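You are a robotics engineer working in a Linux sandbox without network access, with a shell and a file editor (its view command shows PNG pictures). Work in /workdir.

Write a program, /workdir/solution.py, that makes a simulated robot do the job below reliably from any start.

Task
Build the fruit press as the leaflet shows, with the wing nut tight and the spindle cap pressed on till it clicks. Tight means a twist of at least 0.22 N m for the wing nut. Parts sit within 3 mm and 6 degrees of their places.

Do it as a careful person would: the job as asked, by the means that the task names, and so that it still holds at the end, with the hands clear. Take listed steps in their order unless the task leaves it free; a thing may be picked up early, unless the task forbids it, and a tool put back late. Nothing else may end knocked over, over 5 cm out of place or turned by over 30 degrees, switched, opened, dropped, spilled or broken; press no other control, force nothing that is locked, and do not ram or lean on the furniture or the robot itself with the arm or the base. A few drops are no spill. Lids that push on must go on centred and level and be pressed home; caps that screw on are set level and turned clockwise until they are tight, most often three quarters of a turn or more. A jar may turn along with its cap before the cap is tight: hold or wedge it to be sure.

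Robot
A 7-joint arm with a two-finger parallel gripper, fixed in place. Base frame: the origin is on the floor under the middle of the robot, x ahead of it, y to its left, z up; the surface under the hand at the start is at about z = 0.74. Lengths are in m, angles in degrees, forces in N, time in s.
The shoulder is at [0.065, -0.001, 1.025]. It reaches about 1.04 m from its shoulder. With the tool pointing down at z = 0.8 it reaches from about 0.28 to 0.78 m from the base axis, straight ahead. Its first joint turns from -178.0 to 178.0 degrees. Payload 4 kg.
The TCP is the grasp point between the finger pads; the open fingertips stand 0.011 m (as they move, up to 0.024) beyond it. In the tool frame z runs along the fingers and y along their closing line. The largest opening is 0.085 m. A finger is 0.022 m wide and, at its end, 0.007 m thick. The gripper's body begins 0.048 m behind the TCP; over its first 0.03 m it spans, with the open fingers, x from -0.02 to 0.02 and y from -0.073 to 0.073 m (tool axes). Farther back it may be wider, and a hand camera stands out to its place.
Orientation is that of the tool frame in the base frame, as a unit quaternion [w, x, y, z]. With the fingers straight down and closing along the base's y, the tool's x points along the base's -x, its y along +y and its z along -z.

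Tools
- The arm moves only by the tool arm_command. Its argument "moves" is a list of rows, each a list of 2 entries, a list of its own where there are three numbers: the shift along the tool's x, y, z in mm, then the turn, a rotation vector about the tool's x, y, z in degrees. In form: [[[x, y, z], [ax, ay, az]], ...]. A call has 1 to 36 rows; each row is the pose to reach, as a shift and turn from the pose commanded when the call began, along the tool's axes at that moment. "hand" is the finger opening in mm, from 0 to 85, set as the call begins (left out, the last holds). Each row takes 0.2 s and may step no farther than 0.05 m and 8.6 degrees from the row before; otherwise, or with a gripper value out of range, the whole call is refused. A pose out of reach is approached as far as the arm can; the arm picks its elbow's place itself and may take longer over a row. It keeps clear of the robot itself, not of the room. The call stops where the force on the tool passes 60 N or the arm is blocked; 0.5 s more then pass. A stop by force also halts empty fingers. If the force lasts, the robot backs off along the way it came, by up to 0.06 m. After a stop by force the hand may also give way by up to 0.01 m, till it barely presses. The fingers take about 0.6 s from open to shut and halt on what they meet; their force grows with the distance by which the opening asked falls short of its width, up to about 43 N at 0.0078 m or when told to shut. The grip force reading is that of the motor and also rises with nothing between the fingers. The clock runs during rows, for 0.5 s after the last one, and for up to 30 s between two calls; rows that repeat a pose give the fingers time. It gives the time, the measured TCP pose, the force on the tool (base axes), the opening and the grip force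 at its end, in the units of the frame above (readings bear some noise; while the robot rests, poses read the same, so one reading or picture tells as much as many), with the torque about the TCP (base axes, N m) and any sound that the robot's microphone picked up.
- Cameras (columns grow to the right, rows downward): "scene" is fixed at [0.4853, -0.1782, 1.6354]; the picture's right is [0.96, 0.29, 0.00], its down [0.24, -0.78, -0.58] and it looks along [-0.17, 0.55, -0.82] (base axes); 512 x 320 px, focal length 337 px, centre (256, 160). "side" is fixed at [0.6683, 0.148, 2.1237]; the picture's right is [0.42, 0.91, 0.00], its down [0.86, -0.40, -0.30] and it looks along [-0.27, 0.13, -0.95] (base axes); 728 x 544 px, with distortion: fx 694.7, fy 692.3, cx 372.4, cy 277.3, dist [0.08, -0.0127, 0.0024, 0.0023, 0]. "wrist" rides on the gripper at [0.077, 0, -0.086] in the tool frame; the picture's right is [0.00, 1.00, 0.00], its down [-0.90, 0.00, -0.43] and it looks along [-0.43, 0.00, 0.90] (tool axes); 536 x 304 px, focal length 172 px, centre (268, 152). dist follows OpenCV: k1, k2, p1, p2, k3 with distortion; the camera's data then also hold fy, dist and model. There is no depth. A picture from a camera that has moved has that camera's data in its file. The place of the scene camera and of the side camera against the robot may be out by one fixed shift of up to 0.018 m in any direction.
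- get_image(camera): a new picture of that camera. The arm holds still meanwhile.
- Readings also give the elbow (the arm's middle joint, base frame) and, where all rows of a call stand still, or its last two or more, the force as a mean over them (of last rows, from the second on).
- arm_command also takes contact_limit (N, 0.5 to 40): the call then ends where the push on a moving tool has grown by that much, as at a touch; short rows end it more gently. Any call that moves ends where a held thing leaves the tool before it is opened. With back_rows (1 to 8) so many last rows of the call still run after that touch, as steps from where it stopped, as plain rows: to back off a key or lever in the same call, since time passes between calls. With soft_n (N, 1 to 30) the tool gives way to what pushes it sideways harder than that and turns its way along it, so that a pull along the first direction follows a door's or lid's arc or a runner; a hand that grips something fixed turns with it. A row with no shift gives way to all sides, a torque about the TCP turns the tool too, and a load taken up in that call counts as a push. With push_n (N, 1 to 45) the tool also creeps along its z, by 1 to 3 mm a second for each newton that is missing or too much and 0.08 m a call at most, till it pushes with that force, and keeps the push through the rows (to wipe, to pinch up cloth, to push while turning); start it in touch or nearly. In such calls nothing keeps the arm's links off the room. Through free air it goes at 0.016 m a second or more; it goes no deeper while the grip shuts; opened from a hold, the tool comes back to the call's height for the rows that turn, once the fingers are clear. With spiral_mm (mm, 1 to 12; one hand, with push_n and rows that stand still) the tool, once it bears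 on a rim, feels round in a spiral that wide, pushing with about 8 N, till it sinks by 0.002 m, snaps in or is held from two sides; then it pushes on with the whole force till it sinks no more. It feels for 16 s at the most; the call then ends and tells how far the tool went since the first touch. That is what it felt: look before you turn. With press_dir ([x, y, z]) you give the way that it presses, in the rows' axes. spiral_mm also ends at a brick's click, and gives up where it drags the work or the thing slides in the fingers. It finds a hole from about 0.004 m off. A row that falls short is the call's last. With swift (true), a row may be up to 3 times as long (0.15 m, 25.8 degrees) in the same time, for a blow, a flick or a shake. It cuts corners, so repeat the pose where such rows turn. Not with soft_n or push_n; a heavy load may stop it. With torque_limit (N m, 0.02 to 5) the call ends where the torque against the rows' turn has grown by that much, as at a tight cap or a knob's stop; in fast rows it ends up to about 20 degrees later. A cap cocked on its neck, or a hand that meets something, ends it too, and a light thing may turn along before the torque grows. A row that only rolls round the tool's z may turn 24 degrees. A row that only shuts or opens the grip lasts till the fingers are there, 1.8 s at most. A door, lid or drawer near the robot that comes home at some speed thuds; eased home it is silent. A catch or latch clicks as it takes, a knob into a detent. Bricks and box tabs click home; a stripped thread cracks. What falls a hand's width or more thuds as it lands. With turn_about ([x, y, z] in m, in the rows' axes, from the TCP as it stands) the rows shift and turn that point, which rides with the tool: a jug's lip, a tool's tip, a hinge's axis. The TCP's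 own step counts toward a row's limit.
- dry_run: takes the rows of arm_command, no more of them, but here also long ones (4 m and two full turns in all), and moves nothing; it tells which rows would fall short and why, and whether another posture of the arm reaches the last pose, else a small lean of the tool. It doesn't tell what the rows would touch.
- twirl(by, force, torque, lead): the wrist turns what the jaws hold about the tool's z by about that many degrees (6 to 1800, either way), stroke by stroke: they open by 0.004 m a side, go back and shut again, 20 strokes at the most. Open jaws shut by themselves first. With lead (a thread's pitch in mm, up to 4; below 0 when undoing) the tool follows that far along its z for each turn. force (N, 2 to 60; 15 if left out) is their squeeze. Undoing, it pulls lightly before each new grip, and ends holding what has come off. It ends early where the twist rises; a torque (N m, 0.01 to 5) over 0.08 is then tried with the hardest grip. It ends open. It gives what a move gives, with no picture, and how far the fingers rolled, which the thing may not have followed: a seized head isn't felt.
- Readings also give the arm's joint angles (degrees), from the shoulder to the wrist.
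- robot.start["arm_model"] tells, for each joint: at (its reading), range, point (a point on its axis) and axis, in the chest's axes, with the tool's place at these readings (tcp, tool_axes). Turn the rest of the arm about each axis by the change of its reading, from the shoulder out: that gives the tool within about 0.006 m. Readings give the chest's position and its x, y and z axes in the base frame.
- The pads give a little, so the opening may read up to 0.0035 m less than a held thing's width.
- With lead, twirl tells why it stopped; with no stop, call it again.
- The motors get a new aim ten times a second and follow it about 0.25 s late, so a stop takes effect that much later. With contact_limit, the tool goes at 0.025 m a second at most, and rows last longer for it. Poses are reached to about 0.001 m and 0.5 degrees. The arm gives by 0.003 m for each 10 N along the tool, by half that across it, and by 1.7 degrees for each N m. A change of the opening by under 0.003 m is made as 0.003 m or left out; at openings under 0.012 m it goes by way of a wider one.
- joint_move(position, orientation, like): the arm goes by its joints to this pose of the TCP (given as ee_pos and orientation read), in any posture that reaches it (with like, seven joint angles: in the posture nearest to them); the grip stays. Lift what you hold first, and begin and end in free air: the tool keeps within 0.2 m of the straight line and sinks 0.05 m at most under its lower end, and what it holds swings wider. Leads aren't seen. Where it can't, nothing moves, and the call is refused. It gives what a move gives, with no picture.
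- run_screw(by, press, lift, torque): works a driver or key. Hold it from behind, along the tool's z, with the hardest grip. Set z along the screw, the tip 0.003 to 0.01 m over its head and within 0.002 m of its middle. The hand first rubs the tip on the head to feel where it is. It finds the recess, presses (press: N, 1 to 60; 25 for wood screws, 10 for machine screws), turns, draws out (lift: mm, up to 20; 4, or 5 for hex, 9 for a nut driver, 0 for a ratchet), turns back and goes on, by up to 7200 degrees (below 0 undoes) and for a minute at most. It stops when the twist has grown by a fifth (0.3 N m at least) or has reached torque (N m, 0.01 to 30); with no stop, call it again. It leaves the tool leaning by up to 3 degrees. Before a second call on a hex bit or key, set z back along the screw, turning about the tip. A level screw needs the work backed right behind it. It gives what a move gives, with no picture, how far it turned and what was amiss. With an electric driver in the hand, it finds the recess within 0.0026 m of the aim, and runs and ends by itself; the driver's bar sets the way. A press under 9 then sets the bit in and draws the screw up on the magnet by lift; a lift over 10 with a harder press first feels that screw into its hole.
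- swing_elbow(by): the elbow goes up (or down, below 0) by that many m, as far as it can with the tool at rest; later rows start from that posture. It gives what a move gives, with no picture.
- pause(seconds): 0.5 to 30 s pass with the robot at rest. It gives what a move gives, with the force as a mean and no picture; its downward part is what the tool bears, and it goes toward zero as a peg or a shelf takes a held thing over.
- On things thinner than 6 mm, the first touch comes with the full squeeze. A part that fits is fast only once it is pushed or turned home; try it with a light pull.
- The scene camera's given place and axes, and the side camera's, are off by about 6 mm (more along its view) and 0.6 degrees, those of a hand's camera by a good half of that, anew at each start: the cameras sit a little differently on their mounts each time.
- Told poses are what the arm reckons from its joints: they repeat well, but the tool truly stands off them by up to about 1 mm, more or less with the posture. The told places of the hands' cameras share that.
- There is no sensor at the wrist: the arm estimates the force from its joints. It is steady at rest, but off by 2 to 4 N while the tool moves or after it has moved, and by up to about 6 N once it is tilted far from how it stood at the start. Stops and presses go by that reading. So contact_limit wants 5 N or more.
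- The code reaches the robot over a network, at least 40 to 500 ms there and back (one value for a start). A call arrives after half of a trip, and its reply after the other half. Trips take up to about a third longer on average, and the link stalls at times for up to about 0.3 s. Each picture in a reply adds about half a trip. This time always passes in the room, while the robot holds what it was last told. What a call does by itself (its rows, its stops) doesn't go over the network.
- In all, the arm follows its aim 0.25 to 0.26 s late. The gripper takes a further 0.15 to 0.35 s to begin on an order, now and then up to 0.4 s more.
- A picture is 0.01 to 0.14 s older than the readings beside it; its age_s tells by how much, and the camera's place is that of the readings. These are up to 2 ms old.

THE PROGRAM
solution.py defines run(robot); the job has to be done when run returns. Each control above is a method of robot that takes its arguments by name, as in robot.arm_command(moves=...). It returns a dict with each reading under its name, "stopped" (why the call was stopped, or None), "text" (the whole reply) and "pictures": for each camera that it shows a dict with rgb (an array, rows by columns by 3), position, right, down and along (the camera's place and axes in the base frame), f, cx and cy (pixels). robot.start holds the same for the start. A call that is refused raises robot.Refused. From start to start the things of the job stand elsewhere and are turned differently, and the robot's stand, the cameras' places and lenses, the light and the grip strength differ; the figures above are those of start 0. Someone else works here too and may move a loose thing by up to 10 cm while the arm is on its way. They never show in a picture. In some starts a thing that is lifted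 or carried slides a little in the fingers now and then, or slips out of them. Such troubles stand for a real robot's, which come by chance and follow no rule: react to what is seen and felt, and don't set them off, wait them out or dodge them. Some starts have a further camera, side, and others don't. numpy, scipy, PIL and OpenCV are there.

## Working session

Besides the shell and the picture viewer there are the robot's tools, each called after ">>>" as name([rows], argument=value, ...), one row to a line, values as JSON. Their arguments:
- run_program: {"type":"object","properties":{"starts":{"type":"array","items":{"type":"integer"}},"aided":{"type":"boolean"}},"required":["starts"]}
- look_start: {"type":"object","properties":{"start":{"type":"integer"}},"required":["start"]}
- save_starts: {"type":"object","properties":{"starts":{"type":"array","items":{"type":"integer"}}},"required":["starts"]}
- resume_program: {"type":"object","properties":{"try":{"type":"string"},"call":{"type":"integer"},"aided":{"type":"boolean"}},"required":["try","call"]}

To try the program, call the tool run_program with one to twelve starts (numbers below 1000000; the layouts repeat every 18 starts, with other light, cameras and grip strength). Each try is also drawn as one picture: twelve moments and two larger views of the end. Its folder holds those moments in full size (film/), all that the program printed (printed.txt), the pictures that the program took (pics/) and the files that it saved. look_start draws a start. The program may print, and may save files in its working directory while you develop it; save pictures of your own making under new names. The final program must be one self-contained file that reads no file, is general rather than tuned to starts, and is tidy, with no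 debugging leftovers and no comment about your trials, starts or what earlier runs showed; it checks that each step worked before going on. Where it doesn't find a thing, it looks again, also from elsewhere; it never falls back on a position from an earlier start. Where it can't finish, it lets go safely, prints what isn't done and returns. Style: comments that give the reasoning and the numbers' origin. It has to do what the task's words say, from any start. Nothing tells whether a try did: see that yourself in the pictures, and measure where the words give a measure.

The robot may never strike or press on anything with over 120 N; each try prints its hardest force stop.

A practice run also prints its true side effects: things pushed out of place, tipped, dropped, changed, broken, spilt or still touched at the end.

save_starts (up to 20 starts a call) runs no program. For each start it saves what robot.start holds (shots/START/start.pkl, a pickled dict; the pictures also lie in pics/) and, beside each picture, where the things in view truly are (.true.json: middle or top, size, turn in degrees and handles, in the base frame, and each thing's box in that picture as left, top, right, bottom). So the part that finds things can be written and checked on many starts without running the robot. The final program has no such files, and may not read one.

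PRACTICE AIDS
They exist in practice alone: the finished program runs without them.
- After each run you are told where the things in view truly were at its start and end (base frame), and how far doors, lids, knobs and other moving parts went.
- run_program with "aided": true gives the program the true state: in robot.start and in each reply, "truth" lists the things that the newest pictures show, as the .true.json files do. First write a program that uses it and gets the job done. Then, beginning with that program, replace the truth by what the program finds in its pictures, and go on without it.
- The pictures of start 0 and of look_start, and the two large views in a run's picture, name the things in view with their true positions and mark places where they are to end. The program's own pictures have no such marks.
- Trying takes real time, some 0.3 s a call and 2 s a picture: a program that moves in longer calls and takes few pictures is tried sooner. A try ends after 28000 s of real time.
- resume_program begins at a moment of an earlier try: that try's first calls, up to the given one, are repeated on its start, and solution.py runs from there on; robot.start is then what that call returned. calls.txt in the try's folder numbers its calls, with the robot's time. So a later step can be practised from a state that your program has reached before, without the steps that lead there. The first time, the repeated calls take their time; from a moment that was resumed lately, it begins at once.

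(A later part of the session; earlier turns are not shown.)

```bash
cd /workdir; cat src/p4*
```

```text
# ------------------------------------------------------------------------------------------ arm

class Slipped(Exception):
    """The held thing has left the fingers."""


class Stuck(Exception):
    """This attempt at a step cannot go on."""


UPPER_ARM, FOREARM, WRIST_TO_TCP = 0.4208, 0.3143, 0.3095   # from robot.start["arm_model"]
STRETCH, BEND, ROLL = 0.727, 113, 160   # a little inside the limits: 0.735 m, 117 and 175 degrees


def hand_at(point, heading, pitch=0.0):
    """A pose with the fingers down.  The camera looks toward heading; with pitch the fingers tip
    that way too, and the camera comes lower."""
    return shift(*point) @ spin(Z, heading) @ spin(Y, 180 - pitch)


def heading_and_lean(T):
    lean = tipping(-Z, T[:3, 2])
    return bearing(-(spin(lean, -1) @ T)[:3, 0]), lean


def straight(A, B, step=0.04, turn=8.0):
    """Poses from A (left out) to B, evenly spaced."""
    roll = turn_between(A, B)
    n = max(1, int(np.ceil(max(apart(A, B) / step, norm(roll) / turn))))
    return [shift(*(B - A)[:3, 3] * k / n) @ A @ spin(roll, k / n) for k in range(1, n + 1)]


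def thinned(start, path, step=0.045, turn=8.2):
    """As few of a path's closely spaced poses as the limits of a row (0.05 m, 8.6 degrees) allow."""
    rows = [start]
    for here, then in zip(path, path[1:] + [None]):
        if then is None or apart(rows[-1], then) > step or norm(turn_between(rows[-1], then)) > turn:
            rows += straight(rows[-1], here, step, turn)
    return rows[1:]


class Arm:
    """Sends poses to the robot, and knows what it can reach."""

    def __init__(self, robot):
        self.robot, self.mount, self.heard = robot, np.zeros(6), ""
        self.holding = 0.0   # the width of what is gripped
        model = robot.start["arm_model"]
        self.shoulder = np.add(robot.start["chest position"], model["point"][0][:2] + model["point"][1][2:])
        self.read(robot.start)
        self.aim = self.pose

    def read(self, reply):
        self.pose = shift(*reply["ee_pos"])
        self.pose[:3, :3] = Rotation.from_quat(np.roll(reply["orientation"], -1)).as_matrix()
        self.gap, self.roll = reply["finger_gap"], reply["joint angles"][6]
        self.force, self.torque = np.array(reply["ft_force"]), np.array(reply["ft_torque"])
        self.heard += "".join(line for line in reply["text"].splitlines() if line.startswith("heard"))

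    def posture(self, T):
        """With the elbow up: the distance from shoulder to wrist, and the last two joints' angles."""
        span = T[:3, 3] - WRIST_TO_TCP * T[:3, 2] - self.shoulder
        stretch = norm(span)
        along = span / stretch
        up = Z - along[2] * along
        cos = np.clip((stretch ** 2 + FOREARM ** 2 - UPPER_ARM ** 2) / (2 * stretch * FOREARM), -1, 1)
        forearm = (cos * along - np.sqrt(1 - cos ** 2) * up / norm(up)) @ T[:3, :3]
        return stretch, np.degrees(np.arccos(forearm[2])), bearing(forearm)

    def in_reach(self, T, pivot=None):
        """T, with the fingers tipped outward about pivot as far as the arm needs to get there."""
        pivot = T[:3, 3] if pivot is None else pivot
        axis, lean, leaning = np.cross(toward(self.azimuth(T)), Z), 0.0, T
        while lean < 60:
            stretch, bend, _ = self.posture(leaning)
            lack = max((stretch - STRETCH) / 0.006, (bend - BEND) / 3)   # no more than the degrees needed
            if lack <= 0:
                break
            lean += lack + 0.1
            leaning = about(pivot, spin(axis, lean)) @ T
        return leaning

    def azimuth(self, T):
        return bearing(T[:3, 3] - self.shoulder)

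    def across(self, A, B, bow=(0, 0, 0)):
        """Closely spaced poses from A, near which the hand is, to B, along an arc whose middle lies
        bow off the straight line.  The hand turns whichever way round keeps the last joint off its stops."""
        (begin, lean_a), (end, lean_b) = heading_and_lean(A), heading_and_lean(B)
        turn = self.posture(self.in_reach(B))[2] - self.roll + self.azimuth(B) - self.azimuth(A)
        turn += wrap(end - begin - turn)
        n = 1 + int(max((apart(A, B) + 2 * norm(bow)) / 0.014, (abs(turn) + norm(lean_b - lean_a)) / 4))
        return [shift(*(A + (B - A) * s)[:3, 3] + 4 * s * (1 - s) * np.array(bow)) @ spin(lean_a + (lean_b - lean_a) * s)
                @ hand_at((0, 0, 0), begin + turn * s) for s in np.arange(n + 1) / n]

    def send(self, poses, opening=None, **limits):
        """Runs through the poses.  Tells whether something stopped the hand on the way."""
        if opening is not None:
            limits["hand"], self.holding = min(85.0, 1000 * opening), 0.0
        for k in range(0, len(poses), 36):
            rows = poses[k:k + 36]
            reply = self.robot.arm_command(
                moves=[[(1000 * (inv(self.aim) @ P)[:3, 3]).tolist(), turn_between(self.aim, P).tolist()] for P in rows], **limits)
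            self.read(reply)
            # Rows count from the pose last commanded, which a stop sets to where the hand got.
            cut_short = reply["stopped"] or "out of reach" in reply["text"]
            self.aim = self.pose if cut_short else rows[-1]
            if "left the tool" in (reply["stopped"] or "") or self.gap < 0.5 * self.holding:
                self.holding = 0.0
                raise Slipped
            if reply["stopped"]:
                return True
            if cut_short and poses[k + 36:]:
                return self.send(straight(self.aim, poses[k + 36]) + poses[k + 37:], **limits)
        return False

    def line(self, T, step=0.04, **limits):
        return self.send(straight(self.aim, T, step), **limits)

    def set_fingers(self, opening):
        self.send([self.aim], opening)

    def grip(self, width):
        """Shuts the fingers.  Tells whether they hold something about that wide."""
        self.set_fingers(0)
        self.holding = self.gap if abs(self.gap - width) < 0.003 + 0.05 * width else 0.0
        return bool(self.holding)

    def slide(self, offset, step=0.012, **limits):
        """Moves straight by the offset, leaning only as far as the reach asks."""
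        start = self.aim
        return self.send([self.in_reach(shift(*np.multiply(offset, s)) @ start) for s in ticks(0, 1, step / norm(offset))[1:]], **limits)

    def rest(self):
        """In free air, later moves count from where the hand really is."""
        self.aim = self.pose

    def look(self):
        reply = self.robot.get_image(camera="wrist")
        return View(reply["pictures"]["wrist"], self.pose, self.gap, self.mount)
```

```bash
cd /workdir; cat src/p5*
```

```text
# ---------------------------------------------------------------------------- what stands where

class Thing:
    """Something seen.  One that is in a rack, on the stand or in the hand moves with that."""

    def __init__(self, name, pose):
        self.name, self.shape = name, SHAPES[name]
        self.put(pose)

    def put(self, pose, on=None):
        self.on, self.local, self.lost = on, pose if on is None else inv(on.pose) @ pose, False

    @property
    def pose(self):
        return self.local if self.on is None else self.on.pose @ self.local

    @property
    def middle(self):
        return carry(self.pose, middle_of(self.name))

    def skin(self, step=0.004):
        return carry(self.pose, skin_of(self.name, step))


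@functools.cache
def hand_points(gap_mm):
    """Points on the fingers' ends, and points on the rest of the hand."""
    solids = hand_shape(gap_mm / 1000)
    ends = [solids[k] for k in (0, 1, 6, 7)]
    return (np.vstack([s.surface(0.003) for s in ends]),
            np.vstack([s.surface(0.016 if s.bound > 0.1 else 0.008) for s in solids if s not in ends]))


def hand_skin(*gaps):
    """The same, for several openings together."""
    return [np.vstack([hand_points(round(1000 * gap))[k] for gap in gaps]) for k in (0, 1)]


def clearance(points, solids, enough=0.02):
    """The least distance of the points from the bench and the solids, if less than enough."""
    low, high = points.min(0), points.max(0)
    least = min(enough, low[2] - BENCH)
    for solid in solids:
        margin = max(least, 0)
        if not solid.hollow and (solid.low < high + margin).all() and (solid.high > low - margin).all():
            near = points[((points > solid.low - margin) & (points < solid.high + margin)).all(1)]
            least = min(least, solid.distance(near).min(initial=least))
        if least < -0.003:
            break
    return least


class Relief:
    """A map of how high the hand has to stay, and of where a fall would do the most harm."""

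    CELL, EDGE, CELLS = 0.004, -0.4, 420
    MARGIN = 0.018   # for the arm's lag in bends, and for a part that sinks in the fingers

    def __init__(self, things, ground):
        # Flat parts may have been moved anywhere, so the whole bench counts as 25 mm high.
        heights = np.zeros((self.CELLS, self.CELLS), np.float32)
        for thing in things:
            skin = thing.skin(0.003)
            np.maximum.at(heights, self.index(skin), skin[:, 2] - BENCH)
        self.floor = BENCH + self.MARGIN + self.widened(heights.clip(0.025), self.MARGIN)
        beyond = np.ones_like(heights)
        if len(ground):
            cv2.fillConvexPoly(beyond, cv2.convexHull(np.column_stack(self.index(ground)[::-1]).astype(np.int32)), 0)
        self.taken = np.maximum(heights > 0, beyond)
        self.room = distance_transform_edt(self.taken == 0) * self.CELL
        self.harm = cv2.blur(self.taken + 2 * beyond + 2 * (heights > 0.04), (15, 15))

    def index(self, points):
        return tuple(np.rint((points[..., :2] - self.EDGE) / self.CELL).clip(0, self.CELLS - 1).astype(int).T)

    def widened(self, heights, margin):
        return cv2.dilate(heights, cv2.getStructuringElement(cv2.MORPH_ELLIPSE, (2 * round(margin / self.CELL) + 1,) * 2))

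    def lack(self, points):
        """How far the points must rise to be clear; below 0, how far they may sink."""
        return (self.floor[self.index(points)] - points[:, 2]).max()


class Bench:
    """Knows what stands where, keeps that up to date, and moves the hand round it."""

    FOUND = 0.48   # things score 0.55 or more, look-alikes under 0.45

    def __init__(self, arm):
        self.arm, self.things, self.stand = arm, [], None
        self.ground = np.zeros((0, 3))   # points known to be over the bench

    def named(self, name):
        return [t for t in self.things if t.name == name]

    def riders(self, host):
        return [t for t in self.things if t.on is host]

    @property
    def held(self):
        return next(iter(self.riders(self.arm)), None)

    def standing(self, *but):
        return [t for t in self.things if t not in but and t.on not in but + (self.arm,)]

    def solids(self, *but):
        """The solids of all that stands about, but for these things and what is on them."""
        return [s for t in self.standing(*but) for s in placed(t.shape, t.pose) if not s.hollow]

    def relief(self):
        return Relief(self.standing(), self.ground)

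    def with_riders(self, thing):
        """A thing's shape, and the shapes of what is on it without their colours."""
        riders = [s for t in self.riders(thing) for s in placed(t.shape, t.local)]
        for solid in riders:
            solid.colour = None
        return thing.shape + riders

    def sockets(self, but):
        """The pockets and slots in which no other stave stands: what they are in, and where."""
        every = [(rack, pocket) for rack in self.named("rack") for pocket in POCKETS] + [(self.stand, slot) for slot in SLOTS]
        return [(host, seat) for host, seat in every if all(t is but or apart(t.local, seat) > 0.008 for t in self.riders(host))]

    # Moving

    def route(self, goal, bow, points, relief):
        """Poses from over the hand to over goal that clear everything.  An empty hand stays up.
        A part goes as low as it can, so that it would not fall far."""
        way = self.arm.across(self.arm.aim, goal, bow)
        ends, k = (way[0][2, 3], goal[2, 3]), np.arange(len(way))
        heights = np.full(len(way), max(ends))
        least = heights * (not self.held)
        least[[0, -1]] = np.maximum(least[0], ends)
        slopes = 0.03 * (abs(k[:, None] - k) - 1).clip(0)
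        for _ in range(3):   # height and lean depend on each other
            poses = [self.arm.in_reach(raised(P, height - P[2, 3])) for P, height in zip(way, heights)]
            needs = heights + [relief.lack(carry(P, points)) for P in poses]
            heights = (np.maximum(needs, least) - slopes).max(1)
        return [self.arm.in_reach(raised(P, height - P[2, 3])) for P, height in zip(way, heights)]

    def move(self, goal, opening=None):
        """Straight up, across, and straight down to goal.  A part goes round things, not over them."""
        arm, part, relief = self.arm, self.held, self.relief()
        points = np.vstack(hand_skin(arm.gap, opening or arm.gap) + ([carry(part.local, skin_of(part.name, 0.005))] if part else []))

        def risk(way):
            places = np.array([carry(P @ part.local, middle_of(part.name)) for P in way])
            lengths = norm(np.diff(places, axis=0), axis=1) + 0.003
            return lengths @ (1 + (places[:, 2] - BENCH) / 0.1 + 2 * relief.harm[relief.index(places)])[1:]

        bows = [(0, 0, 0)] + [reach * toward(a) for reach in (0.05, 0.1) for a in range(0, 360, 45) if part]
        ways = [self.route(goal, bow, points, relief) for bow in bows]
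        way, rows = min(ways, key=risk) if part else ways[0], [arm.aim]
        legs = [[raised(arm.aim, z) for z in ticks(0, way[0][2, 3] - arm.aim[2, 3], 0.01)],
                [P for A, B in zip(way, way[1:]) for P in straight(A, B, 0.012)],
                [raised(goal, z) for z in ticks(way[-1][2, 3] - goal[2, 3], 0, 0.01)]]
        for leg in legs:
            leg = [arm.in_reach(P) for P in leg]
            if apart(rows[-1], leg[-1]) > 0.001 or norm(turn_between(rows[-1], leg[-1])) > 0.1:
                rows += thinned(rows[-1], leg) + leg[-1:]   # the repeat keeps the arm from cutting the corner
            if opening and opening > arm.gap + 0.01 and len(rows) > 1 and relief.lack(carry(arm.aim, points)) > 0.01:
                self.go(rows[1:])   # the fingers open only once they are out from between things
                rows = [arm.aim]
        self.go(rows[1:] or rows, opening)

    def go(self, rows, opening=None):
        if self.arm.send(rows, opening):
            raise Stuck("the arm ran into something")

    def look_from(self, eye, heading):
        """A picture of the bench below the point eye."""
        T = hand_at((0, 0, 0), heading, -8)
        self.move(shift(*(eye - carry(T, CAMERA))) @ T, 0.085)
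        return self.arm.look()

    def look_round(self, point, rise, back, floor):
        """Pictures of a point from four sides: from rise above it and back from it, or as much
        higher as keeps the hand off things and over the height floor."""
        arm, relief, points, views = self.arm, self.relief(), np.vstack(hand_skin(0.085)), []
        for roll in sorted((135, 45, -45, -135), reverse=arm.roll > 0):
            heading = roll - 180 + arm.azimuth(shift(*point))
            T = hand_at(point + rise * Z - back * toward(heading), heading)
            while relief.lack(hand := carry(arm.in_reach(T), points)) > 0 or hand[:, 2].min() < floor:
                T = raised(T, 0.01)
            self.move(T, 0.085)
            views.append(arm.look())
        return views

    # Finding everything at the start

    def sweep(self, radius=0.6):
        """Pictures of all the bench within reach.  They are widest across the camera's heading."""
        azimuths = [5, 27, 49, 71, 93][::1 if bearing(self.arm.pose[:3, 3]) < 49 else -1]
        return [self.look_from(radius * toward(a) + 1.11 * Z, a - 90) for a in azimuths]

    def places(self, step, but=None):
        """Places within reach that nothing known covers."""
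        places = grid(ticks(-0.3, 1.0, step), ticks(-0.3, 1.0, step), [BENCH])
        places = places[(abs(norm(places[:, :2], axis=1) - 0.65) < 0.35) & (abs(bearing(places.T) - 50) < 65)]
        return places[~hidden(places + 0.001 * Z, 100 * Z, self.solids(*[but] * bool(but)))]

    def search(self, thing, views):
        """The pose of a thing that stands upright on the bench; None if none is good enough."""
        shape, around = self.with_riders(thing), self.solids(thing)
        turns = [0] if thing.name == "stand" else None
        found = [settle(views, shape, T, around) for T in spot(views, shape, self.places(0.004, thing), around, turns)]
        T, score = max(found, key=lambda f: f[1], default=(None, 0))
        if score < self.FOUND:
            return None
        return find_spout(views, T, around) if thing.name == "stand" else T

    def add(self, name, views):
        """Enters a new thing.  If the views don't show it, more are taken, nearer and farther out."""
        thing = Thing(name, UPRIGHT)
        for radius in (None, 0.5, 0.7):
            if radius:
                views += self.sweep(radius)
            T = self.search(thing, views)
            if T is not None:
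                thing.put(T)
                self.things.append(thing)
                return thing
        raise Stuck(f"the {name} is nowhere to be seen")

    def survey(self):
        """Finds everything, and how the camera sits on its mount."""
        for _ in range(3):
            self.things, views = [], self.sweep()
            self.stand = self.add("stand", views)
            views += self.look_round(carry(self.stand.pose, SPINDLE_TOP * Z), 0.035, 0, BENCH)
            near = [v for v in views if norm((v.eye - self.stand.pose[:3, 3])[:2]) < 0.35]
            self.arm.mount, T, share = calibrate(near, self.stand.pose)
            if share > 0.75:   # 0.95 is usual
                break
        else:
            raise Stuck("the pictures of the stand don't agree")
        self.stand.put(T)
        for view in views:
            view.remount(self.arm.mount)
        facing, places = bearing(T[:3, 3]), self.places(0.012)   # the leaflet stands behind the stand and faces the robot
        places = places[norm(places - T[:3, 3] - 0.3 * toward(facing), axis=1) < 0.22]
        self.things.append(Thing("leaflet", find_leaflet(views, places, facing + ticks(-30, 30, 3))))
        # Big things first: they hide the small ones, and rule out look-alikes.
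        for name in ("hoop", "rack", "rack", "disc", "plate", "block", "nut", "cap", "collar"):
            thing = self.add(name, views)
            for pocket in POCKETS if name == "rack" else ():
                self.things.append(Thing("stave", UPRIGHT))
                self.things[-1].put(thing.pose @ pocket, on=thing)
        self.ground = np.vstack([t.skin(0.02) for t in self.things])

    # Keeping up

    def fit_seated(self, name, views, T, around):
        """Fits a part that is about at its seat T, allowing for the play that it has there."""
        shape = SHAPES[name]
        if name != "stave":
            turns = 0 if is_round(shape, UPRIGHT) else ticks(-90, 90, 2)
            return refit(views, shape, T, variants(T, T, 0, 0, ticks(0, 0.015, 0.003), 0, 0, turns), (0.001, 0.001, 0.001, 0.5, 0.5, 3), around, T)
        foot = T @ shift(z=0.007)
        tries = variants(T, foot, 0, 0, 0, ticks(-6, 6, 1), ticks(-10, 10, 1), 0)
        return refit(views, shape, T, tries, (0.0005, 0.0005, 0, 1, 1, 0.5), around, foot)

    def follow(self, thing, views):
        """Refits a thing that should be about where it was.  Tells whether it is."""
        T, shape, around = thing.pose, self.with_riders(thing), self.solids(thing)
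        if self.held:
            around += placed(self.held.shape, self.held.pose)
        if thing.on:
            T, score = self.fit_seated(thing.name, views, T, around)
            if tilt_of(T) < 1.5:   # then its weight stands it upright
                T = about(T[:3, 3], spin(tipping(T[:3, 2], Z))) @ T
        elif thing.name in ("stand", "rack"):
            T, score = refit(views, shape, T, nearby(T, 0.008, 4), (0.0015, 0.0015, 0, 0, 0, 1), around)
            score += 0.1   # many of their edges lie in the dark between staves
        else:
            T, score = settle(views, shape, T, around, 0.004)
        if score > 0.45:
            thing.put(T, thing.on)
        return score > 0.45

    def guesses(self, part, views, near, reach, hunches=()):
        """Where a part may be, best first: a score, the pose, and what it sits in or on."""
        known = self.solids(part)
        evidence = Evidence(views, part.name, known, near, reach)
        found = [(score, T, None) for score, T in evidence.poses(hunches)]
        for host, seat in self.sockets(part) if part.name == "stave" else [(self.stand, shift(z=PARTS[part.name].low))]:
            if norm((carry(host.pose, seat[:3, 3]) - near)[:2]) < reach:
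                T, share = self.fit_seated(part.name, views, host.pose @ seat, known)
                found.append((evidence.judge(T, share, seated=True), T, host))
        return sorted(found, key=first, reverse=True)

    def find_host(self, host):
        """Finds the stand or a rack that has been moved with all that is on it."""
        was, views = host.pose, []
        for radius in (0.6, 0.5, 0.7):
            views += self.sweep(radius)
            T = self.search(host, views)
            if T is not None:
                return host.put(T @ spin(Z, 180 * (host.name == "rack" and T[:3, 0] @ was[:3, 0] < 0)))
        raise Stuck(f"the {host.name} is nowhere to be seen")

    def find_part(self, part):
        """Finds a part that has fallen or been moved: first round where it was, then everywhere."""
        was = part.middle
        self.things.remove(part)
        try:
            for near in [was, self.stand.middle] + [0.6 * toward(a) for a in (20, 45, 70, 90, 0)]:
                near = np.r_[near[:2], BENCH]
                views = self.look_round(near, 0.24, 0.06, BENCH + SPINDLE_TOP + 0.03)
                for thing in self.standing():   # the fall may have shoved other things
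                    if thing.name != "leaflet" and thing.on is not self.stand and norm((thing.middle - near)[:2]) < 0.2:
                        self.follow(thing, views)
                tried = []
                for score, T, _ in self.guesses(part, views, near, 0.24):
                    middle, top = carry(T, middle_of(part.name)), carry(T, skin_of(part.name))[:, 2].max()
                    if score > 0.25 and len(tried) < 2 and all(norm(middle - other) > 0.05 for other in tried):
                        tried.append(middle)
                        close = self.look_round(middle, 0.11, 0.03, top + 0.04)
                        score, T, host = next(iter(self.guesses(part, close, middle, 0.09, [T])), (0, T, None))
                        if score > 0.42:
                            return part.put(max((T @ S for S in PARTS[part.name].flips), key=lambda P: P[2, 2]), host)
            raise Stuck(f"the {part.name} is nowhere to be seen")
        finally:
            self.things.append(part)
```

```bash
cd /workdir; cat src/p6*; cat src/p7*
```

```text
# ------------------------------------------------------------------------------- choosing grips

class Hold:
    """A way to grip a part.  tip is where the middle of the fingertips' lower end comes to lie
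    in the part's frame; the fingers close along its y."""

    def __init__(self, width, tip, pitch, heading=0, wider=0.024, cost=0.0):
        self.width, self.opening, self.cost = width, width + wider, cost
        self.tool = hand_at(tip, heading, pitch) @ shift(z=-fingertip(width))


def axial_holds(width, low, pitches, cost=0.0):
    """Grips across a part's axis, with the pads' lowest corner at the height low."""
    return [Hold(width, (0.014 * np.sin(np.radians(p)), 0, low + 0.011 * abs(np.sin(np.radians(p)))), p, cost=cost * abs(p))
            for p in pitches]


ANY_WAY, BOTH_WAYS = np.arange(0, 360, 15), (0, 180)

# For each part: its grips, the turns about its axis that leave it looking the same, the turns
# it may have in the press, the height of its underside there, and the height at which that
# first meets what it goes into or over.
#   The spindle stands far out of the disc and plate, so the hand takes them aslant, beside it.
#   The staves stand under 6 mm apart on the inside, so the pads keep to their outer part.
PARTS = {
    "disc": (axial_holds(0.024, 0.006, (38, 45), 0.1), ANY_WAY, ANY_WAY, 0.042, SPINDLE_TOP),
    "stave": ([Hold(0.022, (0.009 + max(0, 0.0002 * p * side), 0, 0.081), p, 90 - 90 * side, 0.014, 0.06 * abs(p))
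               for side in (1, -1) for p in (-24, -18, -14, -10, -5, 0, 5, 10, 14, 18, 24)],
              BOTH_WAYS, (0,), SLOT_FLOOR, SLOT_MOUTH),
    "hoop": ([Hold(0.016, (0.008 * np.sin(np.radians(p)), y, 0.004 + 0.011 * abs(np.sin(np.radians(p)))), p, wider=0.02,
                   cost=0.01 * abs(p)) for y in (-0.0605, 0.0605) for p in (-28, -20, -10, 0, 10, 20, 28)],
             ANY_WAY, ANY_WAY, 0.124, 0.137),
    "plate": (axial_holds(0.024, 0.062, (30, 38, 45), 0.05), ANY_WAY, ANY_WAY, 0.066, SPINDLE_TOP),
    "block": (axial_holds(0.032, 0.003, (-20, -10, -5, 0, 5, 10, 20), 0.03), BOTH_WAYS, BOTH_WAYS, 0.151, SPINDLE_TOP),
    "collar": (axial_holds(0.032, 0.002, (-10, 0, 10, 20), 0.05), ANY_WAY, ANY_WAY, 0.171, SPINDLE_TOP),
    "nut": (axial_holds(0.024, 0.0025, (0,)), BOTH_WAYS, ANY_WAY, 0.191, SPINDLE_TOP),
    "cap": (axial_holds(0.021, 0.0025, (-10, 0, 10, 20), 0.05), ANY_WAY, ANY_WAY, 0.205, SPINDLE_TOP),
}


def awkwardness(arm, T, gaps, solids, guided, rise):
    """The cost of bringing the hand straight down to T from rise above it, with the fingers at
    either of the gaps.  Over the last stretch, guided long, the part cannot lean.
    0 is comfortable; from 10 on, the hand touches something or the arm falls short."""
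    def lean(P):
        return norm(turn_between(P, arm.in_reach(P)))

    _, bend, roll = arm.posture(T)
    cost = 4 * lean(T) + 1.5 * lean(raised(T, guided)) + 0.02 * lean(raised(T, rise))
    cost += 0.5 * max(0, abs(roll) - ROLL + 10) + 0.3 * max(0, 25 - bend)   # a straight wrist swings wildly
    cost += 40 * max(0, 0.28 - norm((T[:3, 3] - WRIST_TO_TCP * T[:3, 2] - arm.shoulder)[:2]))   # so does one near the base
    if cost > 60:
        return cost + 100
    path = [arm.in_reach(raised(T, z)) for z in ticks(0, rise, 0.02)]
    ends, rest = (np.vstack([carry(P, hand_points(round(1000 * gap))[k]) for P in path for gap in gaps]) for k in (0, 1))
    return (cost + np.interp(clearance(ends, solids, 0.008), (-0.003, -0.001, 0, 0.008), (40, 10, 1.5, 0))
            + np.interp(clearance(rest, solids), (-0.003, 0.002, 0.005, 0.02), (60, 10, 2, 0)))


class Planner:
    """Chooses how to take a part so that the same grip also suits its place in the press."""

    def __init__(self, bench):
        self.bench, self.arm = bench, bench.arm

    def takings(self, part):
        """Per grip and turn: the cost, and the hand's pose in the part's frame."""
        holds, turns = PARTS[part.name][:2]
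        solids, guided = self.bench.solids(part), 0.016 if part.on else 0.002
        poses = [[spin(Z, a) @ hold.tool for a in turns] for hold in holds]
        return [[(hold.cost + awkwardness(self.arm, part.pose @ G, (hold.width, hold.opening), solids, guided, 0.06), G)
                 for G in row] for hold, row in zip(holds, poses)]

    def placings(self, name, seat):
        """Per grip and turn: the cost, and the part's pose in the stand's frame."""
        holds, _, turns, low, entry = PARTS[name]
        stand, solids = self.bench.stand.pose, self.bench.solids()
        return [[(awkwardness(self.arm, stand @ P @ hold.tool, (hold.width + release(name),), solids, entry - low, entry - low + 0.02), P)
                 for P in (seat @ spin(Z, a) for a in turns)] for hold in holds]

    def pair(self, part, takings, placings):
        """The cheapest grip for both ends: cost, hold, pose in the part's frame, and seat."""
        options = []
        for hold, takes, places in zip(PARTS[part.name][0], takings, placings):
            takes = [(c, G, self.arm.posture(part.pose @ G)[2]) for c, G in takes]
            places = [(c, P, self.arm.posture(self.bench.stand.pose @ P @ hold.tool)[2]) for c, P in places]
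            # Of equally good ways, take the one with the least rolling of the wrist.
            options += [(a + b + abs(first - last) / 400 + abs(first - self.arm.roll) / 1000, hold, G, P)
                        for a, G, first in takes for b, P, last in places]
        return min(options, key=lambda option: option[0])

    def choose(self, part, seat):
        return self.pair(part, self.takings(part), self.placings(part.name, seat))

    def share_out(self, staves, seats):
        """A stave for each of the seats.  Far staves need a leaning hand, which not all slots allow."""
        placings = [self.placings("stave", seat) for seat in seats]
        costs = [[self.pair(stave, takings, p)[0] for p in placings] for stave in staves for takings in [self.takings(stave)]]
        return [staves[k] for k in linear_sum_assignment(np.transpose(costs))[1]]


def release(name):
    """How much the fingers open to let go.  Between staves there is room for the smallest step only."""
    return {"stave": 0.002, "hoop": 0.008}.get(name, 0.012)


# ------------------------------------------------------------------------------------- the work

TOUCH = 9   # N; well over the 2 to 4 N by which the force reading wanders


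class Builder:
    def __init__(self, robot):
        self.arm = Arm(robot)
        self.bench = Bench(self.arm)
        self.planner = Planner(self.bench)

    def descend(self, T, rise, force=TOUCH):
        """Comes straight down to T from rise above it.  Tells whether a touch ended that early."""
        path = [self.arm.in_reach(raised(T, z)) for z in ticks(rise, 0, 0.005)]
        return self.arm.send(straight(self.arm.aim, path[0], 0.005) + path[1:], contact_limit=force)

    def ascend(self, rise):
        start = self.arm.aim
        self.arm.send([self.arm.in_reach(raised(start, z)) for z in ticks(0, rise, 0.012)[1:]])

    def take(self, part, seat):
        """Picks a part up.  Gives the hold, and the part's pose on the stand that suits it."""
        arm, bench = self.arm, self.bench
        for _ in range(6):
            cost, hold, grip, turned = self.planner.choose(part, seat)
            was, goal = part.pose, part.pose @ grip
            top = max(s.high[2] for s in placed(part.shape, was))
            rise = top + 0.02 - carry(goal, hand_points(round(1000 * hold.opening))[0])[:, 2].min()
            bench.move(raised(goal, rise), hold.opening)
            view = arm.look()
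            arm.rest()
            if part.on and not bench.follow(part.on, view):
                bench.find_again(part.on)
            elif not bench.follow(part, view):
                bench.find_again(part)
            elif apart(was, part.pose) < 0.008:
                if not self.descend(part.pose @ grip, rise):
                    arm.set_fingers(0)
                    if abs(arm.gap - hold.width) < 0.004:
                        bench.held = part
                        # The pads centre the part between them; along them it stays where it was.
                        part.put(shift(*(inv(arm.pose) @ part.pose @ grip)[:3, 3] * (1, 0, 1)) @ inv(hold.tool))
                        self.ascend(0.024)
                        return hold, turned
                    arm.set_fingers(hold.opening)
                self.ascend(rise)
        raise Stuck(f"the {part.name} could not be gripped")

    def follow_held(self, view):
        """Sees how the part lies in the fingers.  One picture cannot tell depth well, so only
        what the part can do is allowed for: sink between the pads, and swing on them."""
        part = self.bench.held
        T = view.tool @ part.local
        pads = shift(*carry(view.tool, (0, 0, fingertip(view.gap) - 0.007)) - T[:3, 3]) @ T
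        slid = np.array([pads @ spin(Y, a) @ shift(z=z) @ inv(pads) @ T
                         for z, a in grid(ticks(-0.012, 0.004, 0.001), ticks(-12, 12, 0.75))])
        (T, share), (other, more) = (fit([view], part.shape, P, (0.0004, 0.0004, 0.001, 0.3, 1.5, 0.3), pivot=pads)
                                     for P in (T, align([view], part.shape, T, slid)))
        if more > share + 0.1:
            T, share = other, more
        part.put(inv(view.tool) @ T)
        return share

    def lower(self, part, seat):
        """Lowers the held part into or over what takes it, till it rests on its seat."""
        arm, bench = self.arm, self.bench
        way = PARTS[part.name][4] - seat[2, 3]
        misses = [np.zeros(3)] * 2 + [0.001 * toward(a) for a in (0, 180, 90, 270)]
        bench.move(raised(bench.stand.pose @ seat @ inv(part.local), way + 0.01))
        for _ in range(12):
            view = arm.look()
            arm.rest()
            self.follow_held(view)
            if not bench.follow(bench.stand, view):
                raise Stuck("the stand has moved")
            home = bench.stand.pose @ seat @ shift(*misses[0])
            goal = home @ inv(part.local)
            hover = arm.in_reach(raised(goal, way + 0.01))
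            if norm(turn_between(arm.aim, hover)) > 1.5 or apart(arm.aim, hover) > 0.006:
                arm.line(hover)
                continue
            # Each turn of the hand brings a new error of its own, so a small one is left as it is.
            goal = about(home[:3, 3], spin(hover[:3, :3] @ turn_between(hover, arm.aim))) @ goal
            self.descend(raised(goal, -0.003), way + 0.009)
            short = (inv(home) @ arm.pose @ part.local)[2, 3]
            if short < 0.004:
                return
            self.ascend(way + 0.01 - short)
            misses.append(misses.pop(0))
        raise Stuck(f"the {part.name} does not go home")

    def let_go(self, part, hold, seat):
        arm, bench = self.arm, self.bench
        arm.set_fingers(hold.width + release(part.name))
        bench.held = None
        part.put(bench.stand.pose @ seat, on=bench.stand)
        self.ascend(PARTS[part.name][4] - seat[2, 3] + 0.02)

    def is_seated(self, part):
        view = self.arm.look()
        self.bench.follow(self.bench.stand, view)
        T, share = fit([view], part.shape, part.pose, (0.001, 0.001, 0.001, 1, 1, 2), self.bench.solids(part))
        return True

    def screw_down(self, nut):
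        """Turns the nut down the thread in half turns, till the twist shows that it is tight."""
        arm, turned = self.arm, 0.0
        axis = self.bench.stand.pose[:3, 3]

        def upright(turn, sink=0.0):
            return hand_at((*axis[:2], arm.pose[2, 3] - sink), heading_and_lean(arm.pose)[0] - turn)

        def turn(angle, step, **limits):
            start, before = arm.aim, heading_and_lean(arm.pose)[0]
            stopped = arm.send([start @ spin(Z, a) @ shift(z=THREAD * a / 360 * (angle > 0)) for a in ticks(0, angle, step)[1:]], **limits)
            return stopped, (before - heading_and_lean(arm.pose)[0] + 90) % 360 - 90

        def regrip():
            arm.set_fingers(0.07)
            arm.rest()
            back = upright(-180)
            turn(-180, 23)
            arm.line(back)
            arm.set_fingers(0)

        arm.line(upright(0, 0.001))
        for _ in range(40):
            if arm.roll < -20:
                regrip()
            stopped, angle = turn(min(180, arm.roll + ROLL), 20 if turned < 1750 else 8, torque_limit=0.3)
            turned += angle
            for _ in range(8 if stopped else 0):
                if abs(arm.torque[2]) > 0.4:
                    return
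                arm.send([arm.aim @ spin(Z, 4)] * 3)
        raise Stuck("the wing nut does not get tight")

    def press_on(self, cap):
        arm = self.arm
        for _ in range(10):
            if "snap" in arm.heard or arm.force[2] > 32:
                break
            arm.send([raised(arm.aim, -0.0015)] * 2)
        arm.line(raised(arm.pose, 0.001))

    def fit_part(self, part, seat):
        for _ in range(4):
            try:
                hold, turned = self.take(part, seat)
                self.arm.heard = ""
                self.lower(part, turned)
                if part.name == "nut":
                    self.screw_down(part)
                    turned = raised(turned, -0.01)
                if part.name == "cap":
                    self.press_on(part)
                self.let_go(part, hold, turned)
                if self.is_seated(part):
                    return
            except Slipped:
                self.bench.held = None
                part.put(self.arm.pose @ part.local)
                self.arm.rest()
                self.ascend(0.05)
                self.bench.find_again(part)
        raise Stuck(f"the {part.name} could not be fitted")

    def build(self):
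        bench = self.bench
        bench.survey()
        for name in PARTS:
            if name == "stave":
                for stave, slot in zip(self.planner.share_out(bench.named(name), SLOTS), SLOTS):
                    self.fit_part(stave, slot)
            else:
                self.fit_part(bench.named(name)[0], shift(z=PARTS[name][3]))
        self.ascend(0.05)


THREAD = 0.00175


def run(robot):
    builder = Builder(robot)
    try:
        builder.build()
        print("The fruit press is built.")
    except Stuck as trouble:
        print("Not done:", trouble)
```

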